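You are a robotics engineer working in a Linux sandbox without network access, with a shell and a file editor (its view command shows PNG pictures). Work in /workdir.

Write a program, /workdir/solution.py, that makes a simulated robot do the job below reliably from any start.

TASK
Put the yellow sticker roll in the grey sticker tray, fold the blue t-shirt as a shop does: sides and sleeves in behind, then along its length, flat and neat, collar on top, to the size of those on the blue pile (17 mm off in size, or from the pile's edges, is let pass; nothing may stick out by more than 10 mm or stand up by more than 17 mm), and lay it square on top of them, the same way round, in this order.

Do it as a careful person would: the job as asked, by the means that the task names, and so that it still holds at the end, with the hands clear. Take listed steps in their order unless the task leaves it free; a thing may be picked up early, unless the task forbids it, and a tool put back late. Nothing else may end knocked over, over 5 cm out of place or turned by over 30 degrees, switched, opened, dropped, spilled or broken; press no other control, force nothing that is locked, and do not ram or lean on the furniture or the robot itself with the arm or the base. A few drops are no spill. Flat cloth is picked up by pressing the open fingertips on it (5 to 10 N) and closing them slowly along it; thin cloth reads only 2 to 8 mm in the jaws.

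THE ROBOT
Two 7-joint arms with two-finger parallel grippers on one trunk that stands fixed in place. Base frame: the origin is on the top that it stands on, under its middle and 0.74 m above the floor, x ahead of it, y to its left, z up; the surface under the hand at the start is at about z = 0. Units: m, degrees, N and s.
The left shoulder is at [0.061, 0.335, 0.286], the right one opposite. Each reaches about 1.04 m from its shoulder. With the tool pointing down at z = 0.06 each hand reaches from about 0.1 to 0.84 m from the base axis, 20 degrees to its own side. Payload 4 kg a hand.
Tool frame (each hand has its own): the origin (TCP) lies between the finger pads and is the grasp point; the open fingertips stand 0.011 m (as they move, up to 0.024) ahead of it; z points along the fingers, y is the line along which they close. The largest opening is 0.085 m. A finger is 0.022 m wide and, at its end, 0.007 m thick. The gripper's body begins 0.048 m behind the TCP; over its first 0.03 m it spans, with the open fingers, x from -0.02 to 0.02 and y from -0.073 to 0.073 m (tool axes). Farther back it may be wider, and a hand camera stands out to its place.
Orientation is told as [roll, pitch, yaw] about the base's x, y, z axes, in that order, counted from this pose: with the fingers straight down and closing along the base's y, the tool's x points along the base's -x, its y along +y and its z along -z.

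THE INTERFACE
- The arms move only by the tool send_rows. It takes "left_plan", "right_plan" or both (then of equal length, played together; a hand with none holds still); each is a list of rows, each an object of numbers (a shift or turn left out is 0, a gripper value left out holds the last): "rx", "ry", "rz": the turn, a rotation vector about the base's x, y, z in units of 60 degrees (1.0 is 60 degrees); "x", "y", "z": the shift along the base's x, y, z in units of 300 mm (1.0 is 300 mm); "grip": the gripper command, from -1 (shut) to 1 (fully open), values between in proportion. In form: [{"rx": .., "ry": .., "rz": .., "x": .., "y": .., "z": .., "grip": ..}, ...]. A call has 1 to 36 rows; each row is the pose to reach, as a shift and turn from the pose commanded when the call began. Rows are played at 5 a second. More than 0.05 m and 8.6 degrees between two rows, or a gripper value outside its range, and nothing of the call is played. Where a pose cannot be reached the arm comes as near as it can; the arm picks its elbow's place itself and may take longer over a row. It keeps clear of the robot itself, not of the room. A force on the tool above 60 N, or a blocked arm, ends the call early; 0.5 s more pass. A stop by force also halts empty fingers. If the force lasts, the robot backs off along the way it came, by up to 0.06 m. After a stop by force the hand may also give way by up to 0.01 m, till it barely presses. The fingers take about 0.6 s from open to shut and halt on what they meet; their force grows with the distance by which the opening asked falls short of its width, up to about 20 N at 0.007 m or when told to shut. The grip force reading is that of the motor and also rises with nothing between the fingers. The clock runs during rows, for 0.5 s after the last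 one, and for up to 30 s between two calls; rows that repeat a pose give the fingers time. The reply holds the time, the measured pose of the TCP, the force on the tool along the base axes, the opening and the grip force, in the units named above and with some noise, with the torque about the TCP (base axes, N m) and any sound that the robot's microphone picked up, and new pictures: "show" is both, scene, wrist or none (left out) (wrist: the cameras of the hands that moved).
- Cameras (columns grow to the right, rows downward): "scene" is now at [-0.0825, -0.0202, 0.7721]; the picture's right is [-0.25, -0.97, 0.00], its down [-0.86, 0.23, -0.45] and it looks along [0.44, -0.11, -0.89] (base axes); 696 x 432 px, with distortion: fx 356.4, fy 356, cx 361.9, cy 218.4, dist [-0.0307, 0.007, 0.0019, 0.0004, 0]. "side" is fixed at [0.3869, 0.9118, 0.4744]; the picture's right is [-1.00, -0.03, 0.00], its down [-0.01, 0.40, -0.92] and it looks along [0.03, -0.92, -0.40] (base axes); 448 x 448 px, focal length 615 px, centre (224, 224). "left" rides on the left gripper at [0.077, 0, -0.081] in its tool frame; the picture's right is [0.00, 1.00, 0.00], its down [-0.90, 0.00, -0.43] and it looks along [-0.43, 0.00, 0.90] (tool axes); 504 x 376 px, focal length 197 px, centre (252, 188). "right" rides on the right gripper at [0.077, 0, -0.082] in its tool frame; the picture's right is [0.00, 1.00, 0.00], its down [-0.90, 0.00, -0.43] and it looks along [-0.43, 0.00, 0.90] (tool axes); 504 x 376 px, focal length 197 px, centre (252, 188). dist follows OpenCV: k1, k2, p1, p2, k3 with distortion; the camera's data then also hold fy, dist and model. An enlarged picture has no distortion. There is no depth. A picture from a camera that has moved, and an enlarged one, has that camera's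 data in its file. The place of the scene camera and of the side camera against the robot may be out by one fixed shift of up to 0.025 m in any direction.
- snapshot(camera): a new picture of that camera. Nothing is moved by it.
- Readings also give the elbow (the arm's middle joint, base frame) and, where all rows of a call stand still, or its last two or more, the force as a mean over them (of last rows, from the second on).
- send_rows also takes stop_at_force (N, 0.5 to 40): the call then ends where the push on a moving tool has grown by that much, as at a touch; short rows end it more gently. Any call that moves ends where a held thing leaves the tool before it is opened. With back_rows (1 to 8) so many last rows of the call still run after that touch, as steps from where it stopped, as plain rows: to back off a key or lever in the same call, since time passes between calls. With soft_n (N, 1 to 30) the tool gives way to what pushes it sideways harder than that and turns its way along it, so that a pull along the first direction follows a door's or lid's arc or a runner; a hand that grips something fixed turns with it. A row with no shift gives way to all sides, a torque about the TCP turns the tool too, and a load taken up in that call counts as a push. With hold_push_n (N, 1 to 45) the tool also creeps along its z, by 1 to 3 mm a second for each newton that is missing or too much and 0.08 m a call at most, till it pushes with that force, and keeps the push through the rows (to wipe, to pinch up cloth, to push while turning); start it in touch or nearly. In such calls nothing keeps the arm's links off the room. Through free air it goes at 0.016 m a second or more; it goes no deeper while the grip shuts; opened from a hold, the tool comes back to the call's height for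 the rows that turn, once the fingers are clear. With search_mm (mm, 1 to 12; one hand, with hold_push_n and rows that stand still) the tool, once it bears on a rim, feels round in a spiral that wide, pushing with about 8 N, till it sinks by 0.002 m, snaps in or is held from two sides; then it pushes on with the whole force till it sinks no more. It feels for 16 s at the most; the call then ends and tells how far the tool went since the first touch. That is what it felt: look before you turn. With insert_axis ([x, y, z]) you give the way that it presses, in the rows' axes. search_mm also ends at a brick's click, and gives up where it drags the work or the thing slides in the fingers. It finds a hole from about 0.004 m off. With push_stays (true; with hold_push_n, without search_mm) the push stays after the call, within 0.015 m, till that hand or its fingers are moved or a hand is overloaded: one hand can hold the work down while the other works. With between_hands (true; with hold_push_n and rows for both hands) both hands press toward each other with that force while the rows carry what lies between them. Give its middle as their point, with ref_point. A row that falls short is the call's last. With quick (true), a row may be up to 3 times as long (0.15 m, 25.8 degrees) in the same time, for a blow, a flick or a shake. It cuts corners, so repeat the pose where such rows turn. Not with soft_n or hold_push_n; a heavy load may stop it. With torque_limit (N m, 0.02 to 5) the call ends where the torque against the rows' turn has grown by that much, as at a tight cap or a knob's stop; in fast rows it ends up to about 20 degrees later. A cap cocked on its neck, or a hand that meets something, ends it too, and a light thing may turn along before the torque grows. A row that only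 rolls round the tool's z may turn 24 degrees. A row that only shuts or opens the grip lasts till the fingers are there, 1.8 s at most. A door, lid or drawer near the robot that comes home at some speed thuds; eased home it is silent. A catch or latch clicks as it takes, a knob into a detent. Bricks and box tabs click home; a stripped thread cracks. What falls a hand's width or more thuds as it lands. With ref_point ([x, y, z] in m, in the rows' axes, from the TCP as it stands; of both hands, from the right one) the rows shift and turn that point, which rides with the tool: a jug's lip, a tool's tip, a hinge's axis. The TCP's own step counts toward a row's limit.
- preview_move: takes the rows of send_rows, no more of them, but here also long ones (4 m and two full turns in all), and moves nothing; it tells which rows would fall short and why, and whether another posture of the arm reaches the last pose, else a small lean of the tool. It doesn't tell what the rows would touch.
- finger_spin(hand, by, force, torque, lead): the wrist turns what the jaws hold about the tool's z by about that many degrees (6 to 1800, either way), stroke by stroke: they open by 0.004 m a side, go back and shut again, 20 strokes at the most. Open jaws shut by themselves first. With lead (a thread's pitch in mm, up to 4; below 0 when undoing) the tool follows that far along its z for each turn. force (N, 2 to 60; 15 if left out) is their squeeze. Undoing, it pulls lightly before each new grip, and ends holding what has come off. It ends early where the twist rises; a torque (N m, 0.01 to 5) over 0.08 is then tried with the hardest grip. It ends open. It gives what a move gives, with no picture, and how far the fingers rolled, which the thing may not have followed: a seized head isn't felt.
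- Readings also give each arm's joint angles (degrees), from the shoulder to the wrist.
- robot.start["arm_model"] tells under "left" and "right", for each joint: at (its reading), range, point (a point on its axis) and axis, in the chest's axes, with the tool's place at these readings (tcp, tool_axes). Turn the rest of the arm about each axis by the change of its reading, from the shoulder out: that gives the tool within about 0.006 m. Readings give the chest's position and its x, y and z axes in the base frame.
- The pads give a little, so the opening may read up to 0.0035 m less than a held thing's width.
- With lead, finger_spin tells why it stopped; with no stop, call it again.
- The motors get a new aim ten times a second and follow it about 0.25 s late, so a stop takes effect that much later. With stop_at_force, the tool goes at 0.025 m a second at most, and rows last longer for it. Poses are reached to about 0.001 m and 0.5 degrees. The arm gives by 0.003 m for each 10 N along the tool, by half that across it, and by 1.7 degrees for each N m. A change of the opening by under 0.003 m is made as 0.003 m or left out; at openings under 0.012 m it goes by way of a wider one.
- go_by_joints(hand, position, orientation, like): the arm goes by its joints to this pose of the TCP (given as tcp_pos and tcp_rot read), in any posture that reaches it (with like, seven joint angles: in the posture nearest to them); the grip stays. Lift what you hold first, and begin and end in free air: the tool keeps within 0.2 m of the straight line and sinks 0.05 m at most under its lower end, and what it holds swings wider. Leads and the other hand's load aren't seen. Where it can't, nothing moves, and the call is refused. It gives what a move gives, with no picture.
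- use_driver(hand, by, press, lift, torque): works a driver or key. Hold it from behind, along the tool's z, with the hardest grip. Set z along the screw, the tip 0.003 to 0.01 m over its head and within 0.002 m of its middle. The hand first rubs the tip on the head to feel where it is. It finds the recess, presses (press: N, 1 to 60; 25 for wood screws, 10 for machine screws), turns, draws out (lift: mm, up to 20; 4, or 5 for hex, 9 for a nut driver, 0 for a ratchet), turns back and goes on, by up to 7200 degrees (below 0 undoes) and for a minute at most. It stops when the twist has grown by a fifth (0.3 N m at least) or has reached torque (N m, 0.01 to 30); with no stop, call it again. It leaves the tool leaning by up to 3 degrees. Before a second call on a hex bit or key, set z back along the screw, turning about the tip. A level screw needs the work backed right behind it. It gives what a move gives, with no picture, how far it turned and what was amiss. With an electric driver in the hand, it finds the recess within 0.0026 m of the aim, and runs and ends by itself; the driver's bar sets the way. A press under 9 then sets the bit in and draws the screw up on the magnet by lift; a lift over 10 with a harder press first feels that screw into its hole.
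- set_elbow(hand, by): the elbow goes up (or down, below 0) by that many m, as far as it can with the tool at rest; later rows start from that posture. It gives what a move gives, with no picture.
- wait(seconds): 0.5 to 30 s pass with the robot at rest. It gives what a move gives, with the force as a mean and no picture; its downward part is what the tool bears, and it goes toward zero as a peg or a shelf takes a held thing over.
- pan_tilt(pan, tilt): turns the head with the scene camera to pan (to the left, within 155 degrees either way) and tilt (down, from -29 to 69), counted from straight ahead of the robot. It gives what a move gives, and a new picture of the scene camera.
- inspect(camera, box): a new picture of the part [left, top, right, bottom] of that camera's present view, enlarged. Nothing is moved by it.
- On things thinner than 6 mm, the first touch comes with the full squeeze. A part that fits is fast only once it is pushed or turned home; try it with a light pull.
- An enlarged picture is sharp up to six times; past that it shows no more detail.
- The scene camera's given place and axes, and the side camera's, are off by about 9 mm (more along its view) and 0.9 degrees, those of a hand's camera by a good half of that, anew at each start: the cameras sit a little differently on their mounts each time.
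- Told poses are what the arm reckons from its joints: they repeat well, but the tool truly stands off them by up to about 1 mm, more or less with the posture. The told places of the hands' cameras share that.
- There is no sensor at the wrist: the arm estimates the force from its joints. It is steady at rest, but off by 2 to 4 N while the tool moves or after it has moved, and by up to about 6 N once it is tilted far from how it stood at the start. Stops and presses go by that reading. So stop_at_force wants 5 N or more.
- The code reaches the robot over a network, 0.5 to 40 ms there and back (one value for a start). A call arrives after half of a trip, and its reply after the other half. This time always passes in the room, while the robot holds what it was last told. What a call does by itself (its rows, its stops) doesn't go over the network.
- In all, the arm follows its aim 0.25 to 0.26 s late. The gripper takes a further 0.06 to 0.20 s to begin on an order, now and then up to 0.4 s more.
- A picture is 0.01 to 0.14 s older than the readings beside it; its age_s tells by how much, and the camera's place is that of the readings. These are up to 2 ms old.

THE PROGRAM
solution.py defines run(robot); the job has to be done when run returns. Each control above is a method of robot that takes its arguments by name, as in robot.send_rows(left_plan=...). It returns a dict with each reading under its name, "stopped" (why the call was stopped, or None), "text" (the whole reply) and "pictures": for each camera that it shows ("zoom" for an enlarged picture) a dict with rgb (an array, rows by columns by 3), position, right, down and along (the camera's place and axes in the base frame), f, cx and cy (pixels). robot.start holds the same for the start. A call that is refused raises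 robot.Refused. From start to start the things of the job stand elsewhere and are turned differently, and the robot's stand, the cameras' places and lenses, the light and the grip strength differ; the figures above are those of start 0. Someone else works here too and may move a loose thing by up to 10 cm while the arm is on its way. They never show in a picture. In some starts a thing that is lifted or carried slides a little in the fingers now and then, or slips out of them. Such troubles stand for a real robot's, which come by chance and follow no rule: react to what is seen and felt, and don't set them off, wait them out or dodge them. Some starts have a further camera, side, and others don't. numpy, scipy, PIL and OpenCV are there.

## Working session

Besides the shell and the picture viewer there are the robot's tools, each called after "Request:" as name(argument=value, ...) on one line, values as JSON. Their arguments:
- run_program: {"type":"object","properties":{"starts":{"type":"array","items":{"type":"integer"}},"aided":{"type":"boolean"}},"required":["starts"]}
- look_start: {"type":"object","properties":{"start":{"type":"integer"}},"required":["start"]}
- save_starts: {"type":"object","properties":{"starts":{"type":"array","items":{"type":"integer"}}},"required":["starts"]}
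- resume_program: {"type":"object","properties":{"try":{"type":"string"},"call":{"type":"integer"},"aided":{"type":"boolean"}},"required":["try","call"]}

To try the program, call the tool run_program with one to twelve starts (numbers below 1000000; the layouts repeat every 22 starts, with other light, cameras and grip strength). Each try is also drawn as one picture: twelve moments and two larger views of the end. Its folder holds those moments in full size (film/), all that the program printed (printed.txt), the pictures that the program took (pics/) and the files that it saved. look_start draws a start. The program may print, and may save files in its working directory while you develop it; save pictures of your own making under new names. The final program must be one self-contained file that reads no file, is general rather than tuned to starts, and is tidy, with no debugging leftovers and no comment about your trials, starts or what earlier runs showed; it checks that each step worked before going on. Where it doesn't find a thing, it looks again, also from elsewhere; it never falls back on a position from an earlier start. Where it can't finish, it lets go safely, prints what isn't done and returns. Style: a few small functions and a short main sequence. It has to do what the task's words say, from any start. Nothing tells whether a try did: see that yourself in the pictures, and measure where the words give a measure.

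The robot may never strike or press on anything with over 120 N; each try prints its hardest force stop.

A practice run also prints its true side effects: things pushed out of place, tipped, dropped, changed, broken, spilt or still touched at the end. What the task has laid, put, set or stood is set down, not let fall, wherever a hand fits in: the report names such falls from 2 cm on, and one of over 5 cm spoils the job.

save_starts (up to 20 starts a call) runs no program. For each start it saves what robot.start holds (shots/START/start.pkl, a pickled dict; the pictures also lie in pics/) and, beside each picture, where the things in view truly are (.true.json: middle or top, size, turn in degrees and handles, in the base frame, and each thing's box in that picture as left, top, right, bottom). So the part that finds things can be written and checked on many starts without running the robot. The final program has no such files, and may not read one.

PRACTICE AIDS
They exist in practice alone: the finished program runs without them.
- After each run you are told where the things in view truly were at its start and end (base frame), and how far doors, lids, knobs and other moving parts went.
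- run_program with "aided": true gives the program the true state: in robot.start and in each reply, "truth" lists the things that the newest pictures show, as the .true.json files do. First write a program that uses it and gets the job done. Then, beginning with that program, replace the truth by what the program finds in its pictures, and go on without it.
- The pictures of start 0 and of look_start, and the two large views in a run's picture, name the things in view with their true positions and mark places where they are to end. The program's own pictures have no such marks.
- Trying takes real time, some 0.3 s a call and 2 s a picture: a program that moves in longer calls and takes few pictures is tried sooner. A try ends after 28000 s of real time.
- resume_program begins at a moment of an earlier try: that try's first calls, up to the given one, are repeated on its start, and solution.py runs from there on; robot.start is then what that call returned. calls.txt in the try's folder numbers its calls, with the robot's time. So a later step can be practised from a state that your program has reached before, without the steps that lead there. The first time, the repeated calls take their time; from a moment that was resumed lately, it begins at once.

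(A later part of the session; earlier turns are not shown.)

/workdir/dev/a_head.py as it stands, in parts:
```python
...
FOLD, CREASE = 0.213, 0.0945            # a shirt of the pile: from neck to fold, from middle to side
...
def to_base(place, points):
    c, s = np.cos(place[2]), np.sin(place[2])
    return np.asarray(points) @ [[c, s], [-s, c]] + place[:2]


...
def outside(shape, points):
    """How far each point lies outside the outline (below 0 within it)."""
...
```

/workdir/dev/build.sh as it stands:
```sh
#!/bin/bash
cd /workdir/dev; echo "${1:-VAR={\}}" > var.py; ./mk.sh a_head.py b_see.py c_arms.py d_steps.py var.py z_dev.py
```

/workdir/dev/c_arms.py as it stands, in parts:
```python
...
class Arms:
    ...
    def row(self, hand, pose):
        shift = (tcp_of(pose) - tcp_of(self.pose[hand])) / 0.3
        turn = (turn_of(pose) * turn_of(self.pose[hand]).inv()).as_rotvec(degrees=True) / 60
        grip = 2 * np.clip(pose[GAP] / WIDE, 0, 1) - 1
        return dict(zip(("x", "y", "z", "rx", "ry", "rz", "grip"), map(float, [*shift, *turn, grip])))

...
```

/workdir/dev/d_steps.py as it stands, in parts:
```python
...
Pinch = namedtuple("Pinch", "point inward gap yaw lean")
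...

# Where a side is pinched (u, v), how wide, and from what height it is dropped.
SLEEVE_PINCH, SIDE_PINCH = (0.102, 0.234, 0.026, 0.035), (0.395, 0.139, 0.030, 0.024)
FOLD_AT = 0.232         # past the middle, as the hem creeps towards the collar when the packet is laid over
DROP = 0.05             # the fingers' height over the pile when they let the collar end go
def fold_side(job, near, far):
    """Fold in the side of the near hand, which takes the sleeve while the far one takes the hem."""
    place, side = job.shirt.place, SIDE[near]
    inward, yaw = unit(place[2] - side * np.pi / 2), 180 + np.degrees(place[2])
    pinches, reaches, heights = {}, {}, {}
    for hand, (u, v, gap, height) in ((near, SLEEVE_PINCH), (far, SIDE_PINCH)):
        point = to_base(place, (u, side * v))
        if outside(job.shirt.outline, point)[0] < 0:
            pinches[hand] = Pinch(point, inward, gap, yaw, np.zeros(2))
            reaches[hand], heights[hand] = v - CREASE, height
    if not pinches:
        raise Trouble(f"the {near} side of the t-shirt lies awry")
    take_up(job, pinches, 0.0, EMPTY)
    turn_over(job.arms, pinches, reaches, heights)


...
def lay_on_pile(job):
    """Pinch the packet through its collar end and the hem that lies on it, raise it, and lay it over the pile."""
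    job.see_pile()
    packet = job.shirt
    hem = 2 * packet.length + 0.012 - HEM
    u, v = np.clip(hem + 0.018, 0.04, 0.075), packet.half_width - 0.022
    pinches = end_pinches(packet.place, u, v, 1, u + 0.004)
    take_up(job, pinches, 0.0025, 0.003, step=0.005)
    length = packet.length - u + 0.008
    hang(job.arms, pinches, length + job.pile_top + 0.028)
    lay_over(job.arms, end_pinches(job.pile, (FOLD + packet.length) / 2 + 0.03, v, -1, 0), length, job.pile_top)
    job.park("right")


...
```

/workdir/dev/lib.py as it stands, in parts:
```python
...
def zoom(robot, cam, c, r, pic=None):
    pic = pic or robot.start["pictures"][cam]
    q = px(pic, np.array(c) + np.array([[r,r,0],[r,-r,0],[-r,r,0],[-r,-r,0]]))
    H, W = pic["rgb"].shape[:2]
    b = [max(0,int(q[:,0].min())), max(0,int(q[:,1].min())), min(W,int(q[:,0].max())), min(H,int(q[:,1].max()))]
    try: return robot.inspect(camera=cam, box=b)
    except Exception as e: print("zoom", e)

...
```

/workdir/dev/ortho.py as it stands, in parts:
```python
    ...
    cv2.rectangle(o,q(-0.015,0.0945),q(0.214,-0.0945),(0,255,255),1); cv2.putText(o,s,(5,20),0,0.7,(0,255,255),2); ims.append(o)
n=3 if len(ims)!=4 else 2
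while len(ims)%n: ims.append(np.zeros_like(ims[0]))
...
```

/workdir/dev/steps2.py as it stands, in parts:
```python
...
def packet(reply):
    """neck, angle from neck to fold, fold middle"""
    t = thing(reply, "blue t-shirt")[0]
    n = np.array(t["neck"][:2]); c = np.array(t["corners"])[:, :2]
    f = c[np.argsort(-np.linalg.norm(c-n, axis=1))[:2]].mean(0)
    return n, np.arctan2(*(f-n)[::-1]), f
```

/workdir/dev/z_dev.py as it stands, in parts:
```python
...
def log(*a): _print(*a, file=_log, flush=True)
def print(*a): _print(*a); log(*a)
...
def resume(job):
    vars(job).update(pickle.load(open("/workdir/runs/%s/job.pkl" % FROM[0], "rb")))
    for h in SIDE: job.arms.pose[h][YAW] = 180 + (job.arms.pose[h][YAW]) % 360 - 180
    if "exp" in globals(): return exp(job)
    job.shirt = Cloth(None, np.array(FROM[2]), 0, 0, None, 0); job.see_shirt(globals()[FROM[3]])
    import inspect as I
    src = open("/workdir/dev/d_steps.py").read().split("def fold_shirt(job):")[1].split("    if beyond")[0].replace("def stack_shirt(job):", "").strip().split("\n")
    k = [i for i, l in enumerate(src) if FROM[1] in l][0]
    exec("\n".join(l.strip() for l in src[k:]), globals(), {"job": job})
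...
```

View /workdir/pics/o.png

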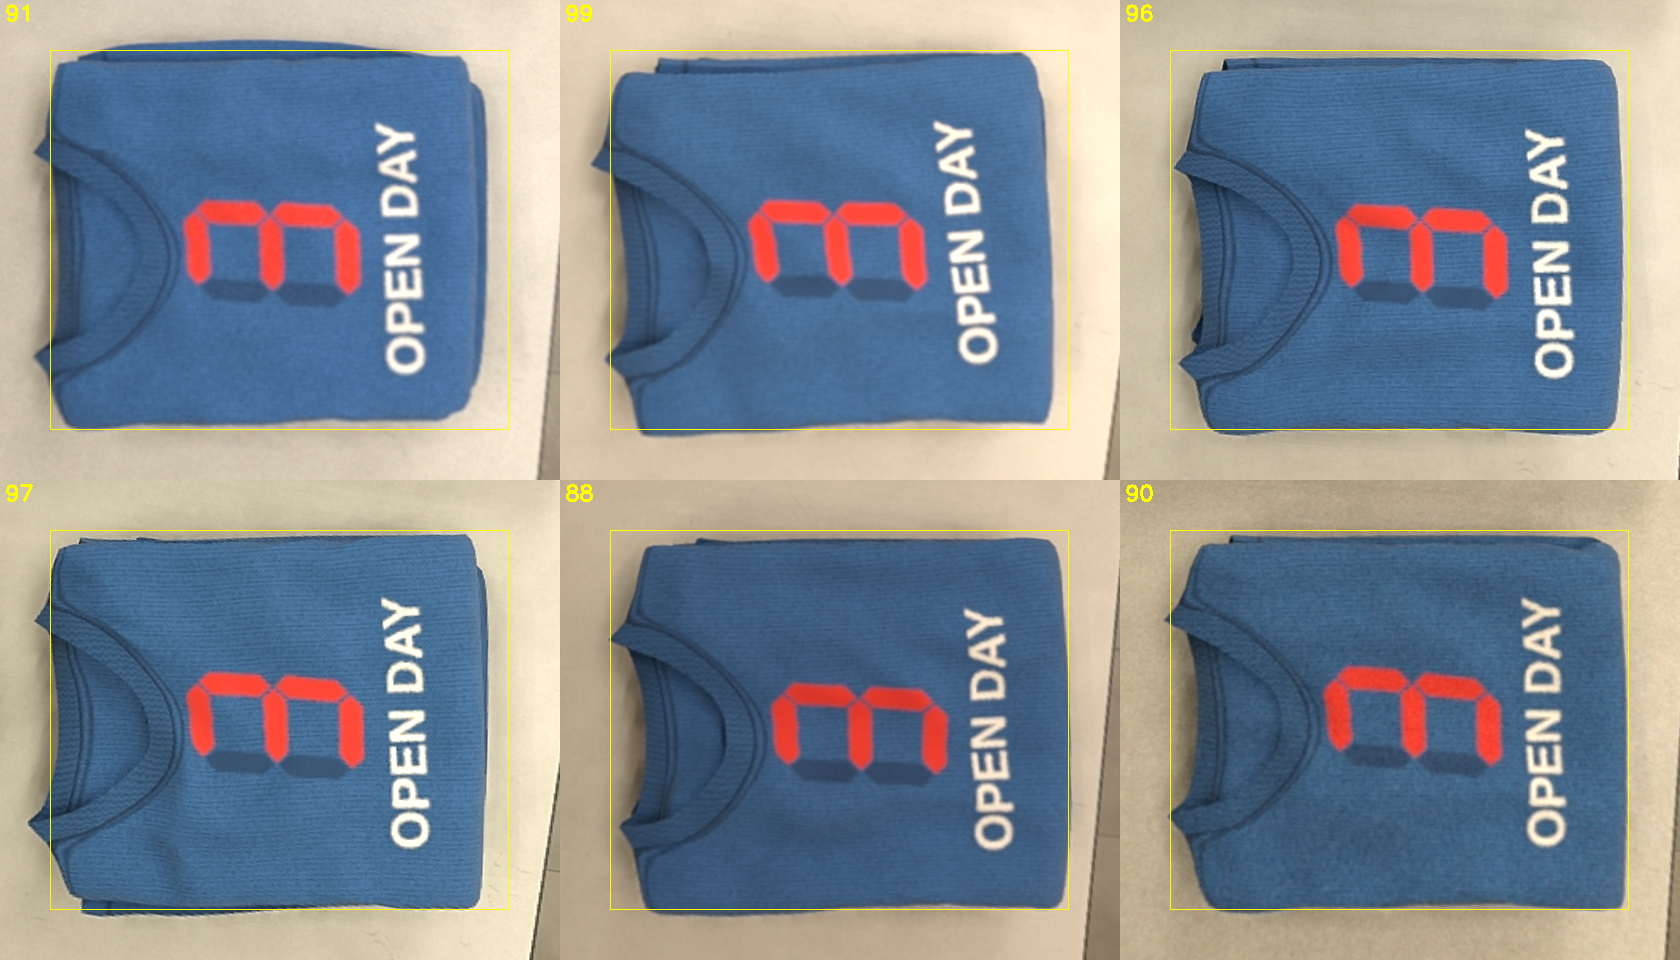

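```bash
cd /workdir; cat > dev/t6.py <<'EOF'
import sys,glob,re,json,numpy as np
def truth(l):
    m=re.match(r'\s*TRUTH top (\S+) neck (\S+) corners (\S+) hem (\S+)',l); return [np.array(json.loads(g)) for g in m.groups()]
R=[]
for run in sys.argv[1:]:
  for d in sorted(glob.glob(f'/workdir/runs/{run}_start*'),key=lambda d:int(d.split('start')[-1])):
    L=open(d+'/log.txt').read().split('\n'); row=[]
    for form in ('STRIP','PACKET','SPUN'):
        i=[j for j,l in enumerate(L) if 'SEEN '+form in l][-1]; sp=L[i].split(); p=np.array(json.loads(sp[2])); a=np.radians(float(sp[3]))
        own=lambda q:(np.atleast_2d(q)[:,:2]-p)@np.array([[np.cos(a),-np.sin(a)],[np.sin(a),np.cos(a)]])
        top,neck,cor,hem=truth(L[i+1]); k=own(cor); near=k[k[:,0]<100]; far=k[k[:,0]>100]
        row+=[own(neck)[0,1],near[:,1].max(),near[:,1].min(),far[:,1].max(),far[:,1].min(),own(hem)[:,1].mean()]
    R.append(row); print(d[-2:],' | '.join(' '.join('%4d'%round(x) for x in row[i:i+6]) for i in (0,6,12)))
print(np.round(np.mean(R,0))); print(np.round(np.std(R,0),1))
EOF
python3 dev/t6.py 023 025; python3 - <<'EOF'
import cv2,glob,numpy as np
ims=[]
for s in (91,99,96,90):
    fs=sorted(glob.glob(f'/workdir/runs/025_start{s}/pics/*zoom.png'))
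    a,b=cv2.imread(fs[0]),cv2.imread(fs[1])
    ims.append(np.hstack([cv2.resize(a,(600,330),interpolation=cv2.INTER_AREA),cv2.resize(b,(380,330),interpolation=cv2.INTER_AREA)]))
cv2.imwrite('/workdir/pics/m.png',np.vstack([np.hstack(ims[:2]),np.hstack(ims[2:])]))
EOF
```

```text
66   -3   88  -85   91  -91   -3 |   -4   87  -92   90  -96   -4 |   -2   84  -87   94  -94    1
67    1   88  -90   90  -91   -2 |   -3   85  -94   89  -96   -3 |   -1   87  -92   93  -91   -1
68    7   89  -85   91  -88   -3 |    6   88  -86   85  -92   -8 |    6   86  -86   86  -87   -7
69    3   90  -88   92  -88   -1 |    1   88  -91   90  -94   -2 |    1   89  -90   90  -92    0
70    1   90  -90   93  -92   -2 |   -2   87  -94   91  -96   -1 |    1   90  -90   95  -92    3
71    1   91  -89   90  -95   -3 |   -2   89  -92   89 -100   -3 |    4   93  -86   96  -91    3
72    3   90  -88   90  -93   -4 |    1   88  -91   91  -96   -5 |    3   90  -88   94  -92   -1
73    4   91  -88   89  -91   -3 |    2   89  -90   92  -94   -1 |    3   90  -89   92  -91    1
74   -5   86  -87   94  -89   -2 |   -5   86  -87   91  -98   -1 |   -3   88  -85   94  -91    3
75    8   90  -83   92  -88   -1 |    3   85  -87   87  -91   -2 |    2   83  -89   88  -89   -2
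76   -4   87  -86   91  -94   -2 |   -6   86  -94   88 -100   -4 |    0   91  -89   94  -93    4
77    5   94  -87   94  -91   -1 |    4   93  -88   91  -95   -6 |    2   90  -90   91  -93   -6
88    6   94  -84   87  -93   -4 |    3   91  -88   92  -95   -7 |    3   91  -86   93  -93   -4
89    0   89  -88   93  -91   -1 |   -3   85  -93   90  -95   -4 |    0   88  -90   92  -91    0
90   -4   88  -86   91  -94   -3 |   -3   88  -85   90  -96   -2 |   -1   90  -83   94  -91    1
91    5   88  -86   90  -89   -3 |    3   85  -88   83  -92   -4 |    5   86  -87   88  -90   -1
92    4   92  -87   92  -88   -3 |    1   89  -90   91  -93  -11 |    2   90  -89   93  -89   -6
93   -2   89  -88   93  -91   -2 |   -4   86  -92   92  -96   -4 |   -2   88  -90   93  -93    1
94    6   88  -82   88  -93   -3 |    6   87  -84   85  -93   -6 |    8   89  -82   89  -86   -1
95    3   93  -88   92  -93   -2 |    2   92  -89   93  -95   -8 |    2   91  -89   95  -92   -4
96    5   88  -85   89  -95   -4 |    3   85  -88   91  -95   -5 |    7   93  -83   94  -89    2
97   -2   88  -84   92  -91   -1 |   -3   87  -89   91  -96   -1 |   -1   88  -89   94  -92    1
98    6   93  -85   90  -92   -3 |    6   93  -86   92  -93   -6 |    4   85  -88   93  -93   -5
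99    2   89  -88   90  -97   -3 |    3   91  -87   88  -97   -1 |    7   89  -84   93  -92    4
[  2.  90. -87.  91. -92.  -2.   0.  88. -89.  90. -95.  -4.   2.  89.
 -88.  93. -91.  -1.]
[3.7 2.1 2.1 1.7 2.3 0.9 3.6 2.5 2.8 2.5 2.2 2.6 3.  2.5 2.6 2.5 2.  3.2]
```

View /workdir/pics/m.png

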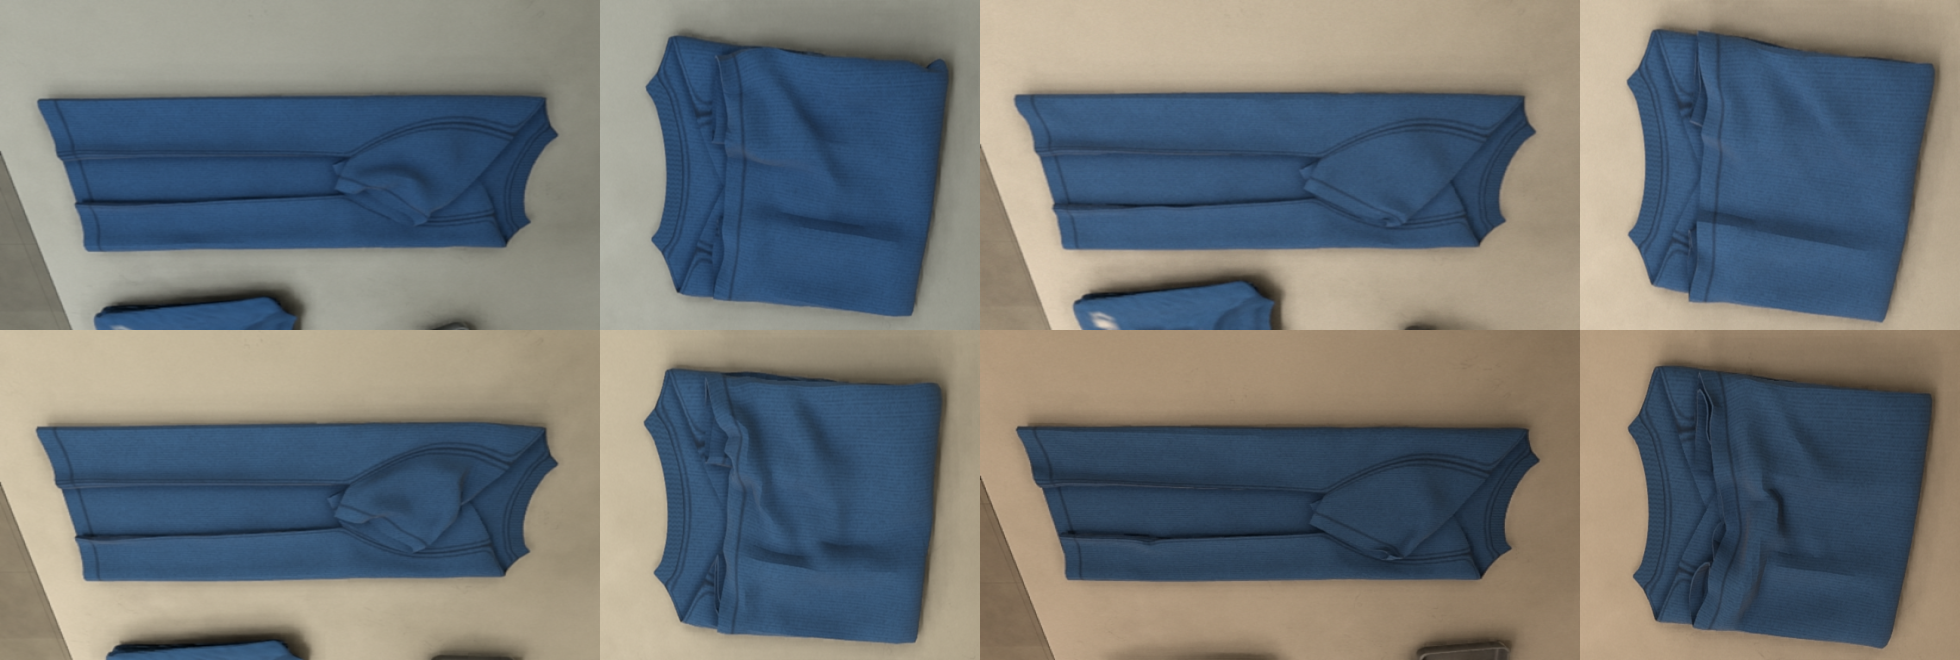

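```bash
cd /workdir; python3 - <<'EOF'
p='dev/d_steps.py'; s=open(p).read()
def sub(a,b):
    global s
    assert s.count(a)==1,a; s=s.replace(a,b)
sub('''# Where a side is pinched (u, v), how wide, and from what height it is dropped.
SLEEVE_PINCH, SIDE_PINCH = (0.102, 0.234, 0.026, 0.035), (0.395, 0.139, 0.030, 0.024)
FOLD_AT = 0.232 ''','''# Where a side is pinched and how wide, the v of its crease, and the height from which it is dropped.
# The creases taper, so that the hem will hide behind the shoulders.
Flap = namedtuple("Flap", "u v gap crease drop")
SLEEVE_FLAP, HEM_FLAP = Flap(0.102, 0.234, 0.026, 0.098, 0.035), Flap(0.395, 0.139, 0.030, 0.092, 0.024)
FOLD_AT = 0.234 ''')
sub('''    for hand, (u, v, gap, height) in ((near, SLEEVE_PINCH), (far, SIDE_PINCH)):
        point = to_base(place, (u, side * v))
        if outside(job.shirt.outline, point)[0] < 0:
            pinches[hand] = Pinch(point, inward, gap, yaw, np.zeros(2))
            reaches[hand], heights[hand] = v - CREASE, height
''','''    for hand, flap in ((near, SLEEVE_FLAP), (far, HEM_FLAP)):
        point = to_base(place, (flap.u, side * flap.v))
        if outside(job.shirt.outline, point)[0] < 0:
            pinches[hand] = Pinch(point, inward, flap.gap, yaw, np.zeros(2))
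            reaches[hand], heights[hand] = flap.v - flap.crease, flap.drop
''')
sub("(FOLD + packet.length) / 2 + 0.03, v","(FOLD + packet.length) / 2 + 0.034, v")
open(p,'w').write(s)
EOF
dev/build.sh 'VAR={}; PROFILE=0'; python3 dev/fake.py 0
```

```text
ok
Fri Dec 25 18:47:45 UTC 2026
dry run 0 calls 107 time 201
```

Request:
run_program(starts=[110,111,112,113,114,115,116,117,118,119,120,121], aided=true)

```text
start 110: the program ran to its end; ended at 229 s after 108 calls; force stops 0; side effects: none; picture: runs/026_start110/film.png
truly, at the start (base frame, m): yellow sticker roll middle [0.539, 0.253, 0.054], turned 94.0 degrees; day tray top [0.266, 0.289, 0.004], turned 103.0 degrees; blue t-shirt middle [0.389, -0.1, 0.002], its own corners (two of the hem, then the upper outer ends) [[0.62, 0.067, 0.002], [0.621, -0.266, 0.002], [0.274, -0.352, 0.003], [0.274, 0.153, 0.003]], the middle of its top edge [0.186, -0.1, 0.002], 100% lying open; folded blue t-shirt middle [0.513, 0.246, 0.031], turned 95.0 degrees; grey sticker tray middle [0.266, 0.289, 0.011], turned 103.0 degrees; folded blue t-shirt middle [0.511, 0.251, 0.01], turned 93.0 degrees; pliers middle [0.27, 0.588, 0.068], turned 170.0 degrees
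truly, at the end (base frame, m): yellow sticker roll middle [0.269, 0.289, 0.016], turned 92.0 degrees; day tray top [0.266, 0.289, 0.004], turned 103.0 degrees; blue t-shirt middle [0.521, 0.249, 0.052], its own corners (two of the hem, then the upper outer ends) [[0.437, 0.212, 0.052], [0.431, 0.269, 0.053], [0.498, 0.199, 0.052], [0.488, 0.294, 0.055]], the middle of its top edge [0.414, 0.236, 0.045], 27% lying open; folded blue t-shirt middle [0.513, 0.246, 0.031], turned 95.0 degrees; folded blue t-shirt middle [0.511, 0.251, 0.01], turned 93.0 degrees; grey sticker tray middle [0.266, 0.289, 0.011], turned 103.0 degrees

start 111: the program ran to its end; ended at 230 s after 108 calls; force stops 0; side effects: none; picture: runs/026_start111/film.png
truly, at the start (base frame, m): yellow sticker roll middle [0.475, 0.289, 0.054], turned 96.0 degrees; day tray top [0.227, 0.338, 0.004], turned 99.0 degrees; blue t-shirt middle [0.372, -0.134, 0.002], its own corners (two of the hem, then the upper outer ends) [[0.596, 0.042, 0.002], [0.611, -0.29, 0.002], [0.268, -0.391, 0.003], [0.246, 0.113, 0.003]], the middle of its top edge [0.169, -0.143, 0.002], 100% lying open; folded blue t-shirt middle [0.449, 0.281, 0.031], turned 98.0 degrees; folded blue t-shirt middle [0.447, 0.285, 0.01], turned 95.0 degrees; grey sticker tray middle [0.227, 0.338, 0.011], turned 99.0 degrees; pliers middle [0.22, 0.588, 0.068], turned 170.0 degrees
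truly, at the end (base frame, m): yellow sticker roll middle [0.225, 0.341, 0.016], turned 105.0 degrees; day tray top [0.227, 0.338, 0.004], turned 99.0 degrees; blue t-shirt middle [0.463, 0.288, 0.052], its own corners (two of the hem, then the upper outer ends) [[0.385, 0.242, 0.053], [0.365, 0.313, 0.051], [0.435, 0.239, 0.054], [0.425, 0.331, 0.055]], the middle of its top edge [0.352, 0.264, 0.043], 29% lying open; folded blue t-shirt middle [0.449, 0.281, 0.031], turned 98.0 degrees; folded blue t-shirt middle [0.447, 0.285, 0.01], turned 95.0 degrees; grey sticker tray middle [0.227, 0.338, 0.011], turned 99.0 degrees

start 112: the program ran to its end; ended at 233 s after 107 calls; force stops 0; side effects: none; picture: runs/026_start112/film.png
truly, at the start (base frame, m): yellow sticker roll middle [0.531, 0.292, 0.054], turned 93.0 degrees; day tray top [0.185, 0.23, 0.004], turned 97.0 degrees; blue t-shirt middle [0.363, -0.133, 0.002], its own corners (two of the hem, then the upper outer ends) [[0.591, 0.038, 0.002], [0.598, -0.295, 0.002], [0.253, -0.388, 0.003], [0.243, 0.117, 0.003]], the middle of its top edge [0.16, -0.137, 0.002], 100% lying open; folded blue t-shirt middle [0.505, 0.286, 0.031], turned 94.0 degrees; folded blue t-shirt middle [0.503, 0.292, 0.01], turned 91.0 degrees; grey sticker tray middle [0.185, 0.23, 0.011], turned 97.0 degrees; pliers middle [0.27, 0.588, 0.068], turned 170.0 degrees
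truly, at the end (base frame, m): yellow sticker roll middle [0.184, 0.229, 0.016], turned 58.0 degrees; day tray top [0.185, 0.23, 0.004], turned 97.0 degrees; blue t-shirt middle [0.521, 0.285, 0.052], its own corners (two of the hem, then the upper outer ends) [[0.423, 0.241, 0.049], [0.427, 0.326, 0.049], [0.481, 0.244, 0.053], [0.492, 0.327, 0.055]], the middle of its top edge [0.408, 0.281, 0.043], 29% lying open; folded blue t-shirt middle [0.505, 0.286, 0.031], turned 94.0 degrees; folded blue t-shirt middle [0.503, 0.292, 0.01], turned 91.0 degrees

start 113: the program ran to its end; ended at 231 s after 108 calls; force stops 0; side effects: none; picture: runs/026_start113/film.png
truly, at the start (base frame, m): yellow sticker roll middle [0.532, 0.219, 0.054], turned 94.0 degrees; day tray top [0.222, 0.251, 0.004], turned 120.0 degrees; blue t-shirt middle [0.362, -0.177, 0.002], its own corners (two of the hem, then the upper outer ends) [[0.601, -0.021, 0.002], [0.585, -0.354, 0.002], [0.235, -0.423, 0.003], [0.259, 0.081, 0.003]], the middle of its top edge [0.159, -0.167, 0.002], 100% lying open; folded blue t-shirt middle [0.506, 0.212, 0.031], turned 95.0 degrees; folded blue t-shirt middle [0.504, 0.217, 0.01], turned 93.0 degrees; pliers middle [0.27, 0.538, 0.068], turned 170.0 degrees; grey sticker tray middle [0.222, 0.251, 0.011], turned 120.0 degrees; steel parts dish middle [0.29, 0.69, 0.081], turned 90.0 degrees
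truly, at the end (base frame, m): yellow sticker roll middle [0.221, 0.255, 0.016], turned 78.0 degrees; day tray top [0.222, 0.251, 0.004], turned 120.0 degrees; blue t-shirt middle [0.52, 0.215, 0.052], its own corners (two of the hem, then the upper outer ends) [[0.436, 0.186, 0.052], [0.428, 0.24, 0.05], [0.488, 0.16, 0.052], [0.483, 0.26, 0.056]], the middle of its top edge [0.406, 0.203, 0.043], 28% lying open; folded blue t-shirt middle [0.506, 0.212, 0.031], turned 95.0 degrees; folded blue t-shirt middle [0.504, 0.217, 0.01], turned 93.0 degrees; grey sticker tray middle [0.222, 0.251, 0.011], turned 120.0 degrees

start 114: the program ran to its end; ended at 232 s after 107 calls; force stops 0; side effects: none; picture: runs/026_start114/film.png
truly, at the start (base frame, m): yellow sticker roll middle [0.495, 0.292, 0.054], turned 88.0 degrees; day tray top [0.207, 0.333, 0.004], turned 68.0 degrees; blue t-shirt middle [0.342, -0.145, 0.002], its own corners (two of the hem, then the upper outer ends) [[0.573, 0.022, 0.002], [0.574, -0.311, 0.002], [0.228, -0.397, 0.003], [0.227, 0.107, 0.003]], the middle of its top edge [0.139, -0.145, 0.002], 100% lying open; folded blue t-shirt middle [0.469, 0.288, 0.031], turned 89.0 degrees; folded blue t-shirt middle [0.47, 0.298, 0.01], turned 87.0 degrees; grey sticker tray middle [0.207, 0.333, 0.011], turned 68.0 degrees; pliers middle [0.22, 0.588, 0.068], turned 170.0 degrees
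truly, at the end (base frame, m): yellow sticker roll middle [0.207, 0.336, 0.016], turned 94.0 degrees; day tray top [0.207, 0.333, 0.004], turned 68.0 degrees; blue t-shirt middle [0.488, 0.291, 0.052], its own corners (two of the hem, then the upper outer ends) [[0.397, 0.262, 0.051], [0.402, 0.33, 0.051], [0.457, 0.249, 0.053], [0.456, 0.342, 0.055]], the middle of its top edge [0.375, 0.289, 0.043], 28% lying open; folded blue t-shirt middle [0.469, 0.288, 0.031], turned 89.0 degrees; folded blue t-shirt middle [0.47, 0.298, 0.01], turned 87.0 degrees; grey sticker tray middle [0.207, 0.333, 0.011], turned 68.0 degrees

start 115: the program ran to its end; ended at 230 s after 107 calls; force stops 0; side effects: none; picture: runs/026_start115/film.png
truly, at the start (base frame, m): yellow sticker roll middle [0.531, 0.257, 0.054], turned 87.0 degrees; day tray top [0.271, 0.249, 0.004], turned 77.0 degrees; blue t-shirt middle [0.377, -0.14, 0.002], its own corners (two of the hem, then the upper outer ends) [[0.623, 0.004, 0.002], [0.592, -0.328, 0.002], [0.239, -0.381, 0.003], [0.286, 0.121, 0.003]], the middle of its top edge [0.175, -0.122, 0.002], 100% lying open; folded blue t-shirt middle [0.504, 0.253, 0.031], turned 88.0 degrees; folded blue t-shirt middle [0.506, 0.264, 0.01], turned 86.0 degrees; grey sticker tray middle [0.271, 0.249, 0.011], turned 77.0 degrees; pliers middle [0.27, 0.588, 0.068], turned 170.0 degrees
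truly, at the end (base frame, m): yellow sticker roll middle [0.271, 0.247, 0.016], turned 74.0 degrees; day tray top [0.271, 0.249, 0.004], turned 77.0 degrees; blue t-shirt middle [0.518, 0.257, 0.052], its own corners (two of the hem, then the upper outer ends) [[0.425, 0.233, 0.052], [0.431, 0.297, 0.051], [0.482, 0.214, 0.051], [0.491, 0.309, 0.056]], the middle of its top edge [0.405, 0.255, 0.043], 28% lying open; folded blue t-shirt middle [0.504, 0.253, 0.031], turned 88.0 degrees; folded blue t-shirt middle [0.506, 0.264, 0.01], turned 86.0 degrees; grey sticker tray middle [0.271, 0.249, 0.011], turned 77.0 degrees

start 116: the program ran to its end; ended at 238 s after 107 calls; force stops 0; side effects: none; picture: runs/026_start116/film.png
truly, at the start (base frame, m): yellow sticker roll middle [0.493, 0.213, 0.054], turned 91.0 degrees; day tray top [0.238, 0.244, 0.004], turned 76.0 degrees; blue t-shirt middle [0.313, -0.141, 0.002], its own corners (two of the hem, then the upper outer ends) [[0.528, 0.046, 0.002], [0.559, -0.285, 0.002], [0.221, -0.402, 0.003], [0.176, 0.1, 0.003]], the middle of its top edge [0.111, -0.159, 0.002], 100% lying open; folded blue t-shirt middle [0.467, 0.208, 0.031], turned 92.0 degrees; folded blue t-shirt middle [0.468, 0.216, 0.01], turned 89.0 degrees; grey sticker tray middle [0.238, 0.244, 0.011], turned 76.0 degrees; pliers middle [0.22, 0.588, 0.068], turned 170.0 degrees
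truly, at the end (base frame, m): yellow sticker roll middle [0.236, 0.244, 0.016], turned 79.0 degrees; day tray top [0.238, 0.244, 0.004], turned 76.0 degrees; blue t-shirt middle [0.479, 0.211, 0.052], its own corners (two of the hem, then the upper outer ends) [[0.39, 0.179, 0.051], [0.388, 0.246, 0.051], [0.442, 0.157, 0.051], [0.449, 0.256, 0.056]], the middle of its top edge [0.366, 0.2, 0.043], 29% lying open; folded blue t-shirt middle [0.467, 0.208, 0.031], turned 92.0 degrees; folded blue t-shirt middle [0.468, 0.216, 0.01], turned 89.0 degrees; grey sticker tray middle [0.238, 0.244, 0.011], turned 76.0 degrees

start 117: the program ran to its end; ended at 236 s after 107 calls; force stops 0; side effects: none; picture: runs/026_start117/film.png
truly, at the start (base frame, m): yellow sticker roll middle [0.52, 0.192, 0.054], turned 79.0 degrees; day tray top [0.176, 0.225, 0.004], turned 82.0 degrees; blue t-shirt middle [0.38, -0.191, 0.002], its own corners (two of the hem, then the upper outer ends) [[0.629, -0.052, 0.002], [0.591, -0.383, 0.002], [0.238, -0.429, 0.003], [0.294, 0.072, 0.003]], the middle of its top edge [0.178, -0.169, 0.002], 100% lying open; folded blue t-shirt middle [0.493, 0.193, 0.031], turned 80.0 degrees; folded blue t-shirt middle [0.496, 0.205, 0.01], turned 77.0 degrees; grey sticker tray middle [0.176, 0.225, 0.011], turned 82.0 degrees; pliers middle [0.27, 0.538, 0.068], turned 170.0 degrees
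truly, at the end (base frame, m): yellow sticker roll middle [0.172, 0.225, 0.016], turned 52.0 degrees; day tray top [0.176, 0.225, 0.004], turned 82.0 degrees; blue t-shirt middle [0.501, 0.191, 0.052], its own corners (two of the hem, then the upper outer ends) [[0.398, 0.167, 0.051], [0.417, 0.24, 0.054], [0.46, 0.148, 0.051], [0.497, 0.229, 0.054]], the middle of its top edge [0.393, 0.21, 0.044], 28% lying open; folded blue t-shirt middle [0.493, 0.193, 0.031], turned 80.0 degrees; folded blue t-shirt middle [0.496, 0.205, 0.01], turned 77.0 degrees

start 118: the program ran to its end; ended at 236 s after 107 calls; force stops 0; side effects: none; picture: runs/026_start118/film.png
truly, at the start (base frame, m): yellow sticker roll middle [0.523, 0.24, 0.054], turned 93.0 degrees; day tray top [0.195, 0.248, 0.004], turned 87.0 degrees; blue t-shirt middle [0.389, -0.192, 0.002], its own corners (two of the hem, then the upper outer ends) [[0.631, -0.042, 0.002], [0.609, -0.374, 0.002], [0.257, -0.436, 0.003], [0.291, 0.067, 0.003]], the middle of its top edge [0.187, -0.179, 0.002], 100% lying open; folded blue t-shirt middle [0.497, 0.234, 0.031], turned 94.0 degrees; folded blue t-shirt middle [0.496, 0.24, 0.01], turned 91.0 degrees; grey sticker tray middle [0.195, 0.248, 0.011], turned 87.0 degrees; pliers middle [0.27, 0.538, 0.068], turned 170.0 degrees
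truly, at the end (base frame, m): yellow sticker roll middle [0.193, 0.248, 0.016], turned 71.0 degrees; day tray top [0.195, 0.248, 0.004], turned 87.0 degrees; blue t-shirt middle [0.512, 0.238, 0.052], its own corners (two of the hem, then the upper outer ends) [[0.422, 0.203, 0.05], [0.42, 0.273, 0.051], [0.474, 0.194, 0.051], [0.476, 0.283, 0.056]], the middle of its top edge [0.398, 0.224, 0.043], 28% lying open; folded blue t-shirt middle [0.497, 0.234, 0.031], turned 94.0 degrees; folded blue t-shirt middle [0.496, 0.24, 0.01], turned 91.0 degrees

start 119: the program ran to its end; ended at 233 s after 107 calls; force stops 0; side effects: none; picture: runs/026_start119/film.png
truly, at the start (base frame, m): yellow sticker roll middle [0.529, 0.233, 0.054], turned 97.0 degrees; day tray top [0.268, 0.228, 0.004], turned 106.0 degrees; blue t-shirt middle [0.369, -0.179, 0.002], its own corners (two of the hem, then the upper outer ends) [[0.591, 0.0, 0.002], [0.609, -0.333, 0.002], [0.268, -0.437, 0.003], [0.241, 0.067, 0.003]], the middle of its top edge [0.166, -0.19, 0.002], 100% lying open; folded blue t-shirt middle [0.504, 0.225, 0.031], turned 99.0 degrees; folded blue t-shirt middle [0.502, 0.228, 0.01], turned 96.0 degrees; grey sticker tray middle [0.268, 0.228, 0.011], turned 106.0 degrees; pliers middle [0.27, 0.538, 0.068], turned 170.0 degrees
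truly, at the end (base frame, m): yellow sticker roll middle [0.265, 0.227, 0.016], turned 82.0 degrees; day tray top [0.268, 0.228, 0.004], turned 106.0 degrees; blue t-shirt middle [0.519, 0.227, 0.052], its own corners (two of the hem, then the upper outer ends) [[0.437, 0.176, 0.054], [0.417, 0.252, 0.049], [0.498, 0.187, 0.053], [0.488, 0.265, 0.054]], the middle of its top edge [0.41, 0.202, 0.043], 29% lying open; folded blue t-shirt middle [0.504, 0.225, 0.031], turned 99.0 degrees; folded blue t-shirt middle [0.502, 0.228, 0.01], turned 96.0 degrees; grey sticker tray middle [0.268, 0.228, 0.011], turned 106.0 degrees

start 120: the program ran to its end; ended at 235 s after 107 calls; force stops 0; side effects: none; picture: runs/026_start120/film.png
truly, at the start (base frame, m): yellow sticker roll middle [0.542, 0.221, 0.054], turned 88.0 degrees; day tray top [0.245, 0.208, 0.004], turned 88.0 degrees; blue t-shirt middle [0.331, -0.171, 0.002], its own corners (two of the hem, then the upper outer ends) [[0.559, 0.0, 0.002], [0.566, -0.332, 0.002], [0.222, -0.426, 0.003], [0.211, 0.079, 0.003]], the middle of its top edge [0.128, -0.175, 0.002], 100% lying open; folded blue t-shirt middle [0.516, 0.217, 0.031], turned 90.0 degrees; folded blue t-shirt middle [0.517, 0.226, 0.01], turned 87.0 degrees; grey sticker tray middle [0.245, 0.208, 0.011], turned 88.0 degrees; pliers middle [0.27, 0.538, 0.068], turned 170.0 degrees
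truly, at the end (base frame, m): yellow sticker roll middle [0.25, 0.205, 0.016], turned 68.0 degrees; day tray top [0.245, 0.208, 0.004], turned 88.0 degrees; blue t-shirt middle [0.525, 0.22, 0.052], its own corners (two of the hem, then the upper outer ends) [[0.427, 0.182, 0.051], [0.436, 0.257, 0.051], [0.498, 0.172, 0.051], [0.494, 0.267, 0.058]], the middle of its top edge [0.414, 0.214, 0.043], 28% lying open; folded blue t-shirt middle [0.516, 0.217, 0.031], turned 90.0 degrees; folded blue t-shirt middle [0.517, 0.226, 0.01], turned 87.0 degrees; grey sticker tray middle [0.245, 0.208, 0.011], turned 88.0 degrees

start 121: the program ran to its end; ended at 235 s after 107 calls; force stops 0; side effects: none; picture: runs/026_start121/film.png
truly, at the start (base frame, m): yellow sticker roll middle [0.522, 0.201, 0.054], turned 97.0 degrees; day tray top [0.216, 0.253, 0.004], turned 69.0 degrees; blue t-shirt middle [0.406, -0.174, 0.002], its own corners (two of the hem, then the upper outer ends) [[0.636, -0.006, 0.002], [0.639, -0.339, 0.002], [0.293, -0.427, 0.003], [0.289, 0.078, 0.003]], the middle of its top edge [0.203, -0.175, 0.002], 100% lying open; folded blue t-shirt middle [0.497, 0.193, 0.031], turned 98.0 degrees; folded blue t-shirt middle [0.495, 0.196, 0.01], turned 95.0 degrees; grey sticker tray middle [0.216, 0.253, 0.011], turned 69.0 degrees; pliers middle [0.27, 0.538, 0.068], turned 170.0 degrees
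truly, at the end (base frame, m): yellow sticker roll middle [0.213, 0.255, 0.016], turned 86.0 degrees; day tray top [0.216, 0.253, 0.004], turned 69.0 degrees; blue t-shirt middle [0.515, 0.199, 0.052], its own corners (two of the hem, then the upper outer ends) [[0.434, 0.146, 0.053], [0.424, 0.22, 0.05], [0.486, 0.15, 0.051], [0.479, 0.244, 0.056]], the middle of its top edge [0.403, 0.176, 0.043], 28% lying open; folded blue t-shirt middle [0.497, 0.193, 0.031], turned 98.0 degrees; folded blue t-shirt middle [0.495, 0.196, 0.01], turned 95.0 degrees; grey sticker tray middle [0.216, 0.253, 0.011], turned 69.0 degrees
```

```bash
cd /workdir; python3 dev/sm.py 026 | grep -v "left the tool"; sed -i 's/^n=3 if len(ims)!=4 else 2/n=4 if len(ims)>6 else 3 if len(ims)!=4 else 2/; s/; k=2000;/; k=1500;/; s/^    k=2000;/    k=1500;/' dev/ortho.py; python3 dev/ortho.py 026 110 111 112 113 114 115 116 117 118 119 120 121
```

```text
110  top 84>71 neck [0,-1] near [[13,-95],[6,90]] far [[204,-88],[205,96]] hem [21,20] | pileerr [0,1] 0.6 over [-1,-3,3,1] | spun 174.9 [0.231, 0.0934, 0.0026] elb (-0.316, 6)
111  top 74>68 neck [1,-3] near [[11,-91],[7,92]] far [[212,-88],[212,98]] hem [31,21] | pileerr [1,4] -0.4 over [-1,4,4,5] | spun 174.5 [0.2347, 0.094, 0.0045] elb (-0.318, 6)
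112  top 74>68 neck [2,2] near [[9,-94],[26,103]] far [[204,-102],[217,84]] hem [15,24] | pileerr [0,2] 0.3 over [-3,7,10,9] | spun 175.2 [0.2327, 0.0956, 0.0045] elb (-0.319, 6)
113  top 81>69 neck [-1,0] near [[11,-92],[5,87]] far [[211,-89],[209,96]] hem [28,24] | pileerr [2,1] 0.6 over [1,3,2,-1] | spun 174.3 [0.2338, 0.0924, 0.0029] elb (-0.331, 31)
114  top 78>70 neck [5,-1] near [[16,-92],[16,96]] far [[205,-89],[216,91]] hem [28,32] | pileerr [1,1] 0.5 over [-9,10,3,4] | spun 174.6 [0.2336, 0.0935, 0.0072] elb (-0.331, 31)
115  top 77>68 neck [0,-1] near [[10,-88],[11,96]] far [[206,-88],[209,96]] hem [21,25] | pileerr [1,2] 0.3 over [-3,4,2,5] | spun 175.4 [0.2327, 0.0939, 0.0033] elb (-0.317, 6)
116  top 80>68 neck [-2,-4] near [[9,-92],[2,86]] far [[214,-87],[208,97]] hem [22,22] | pileerr [-2,2] 0.3 over [1,3,4,5] | spun 175.0 [0.2339, 0.0933, 0.003] elb (-0.341, 31)
117  top 76>69 neck [-2,-1] near [[12,-95],[4,91]] far [[213,-90],[195,97]] hem [10,16] | pileerr [0,1] 0.1 over [0,-3,6,0] | spun 176.2 [0.2301, 0.0949, 0.0049] elb (-0.398, 1)
118  top 72>68 neck [0,-3] near [[15,-93],[10,97]] far [[212,-90],[213,94]] hem [23,25] | pileerr [1,3] -0.0 over [-3,6,4,5] | spun 174.5 [0.2352, 0.0956, 0.0033] elb (-0.323, 31)
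119  top 75>69 neck [3,-8] near [[11,-95],[13,94]] far [[206,-97],[211,89]] hem [26,18] | pileerr [2,2] -0.3 over [-5,4,9,0] | spun 176.0 [0.2297, 0.0948, 0.0033] elb (-0.326, 31)
120  top 78>68 neck [-2,-3] near [[12,-96],[6,91]] far [[204,-88],[204,98]] hem [10,20] | pileerr [0,3] -0.4 over [-1,0,5,2] | spun 174.2 [0.2314, 0.0938, 0.0067] elb (-0.341, 31)
121  top 76>69 neck [4,-4] near [[16,-88],[11,87]] far [[210,-85],[213,97]] hem [31,31] | pileerr [1,3] 0.2 over [-7,8,1,3] | spun 173.9 [0.2347, 0.0936, 0.0027] elb (-0.331, 63)
```

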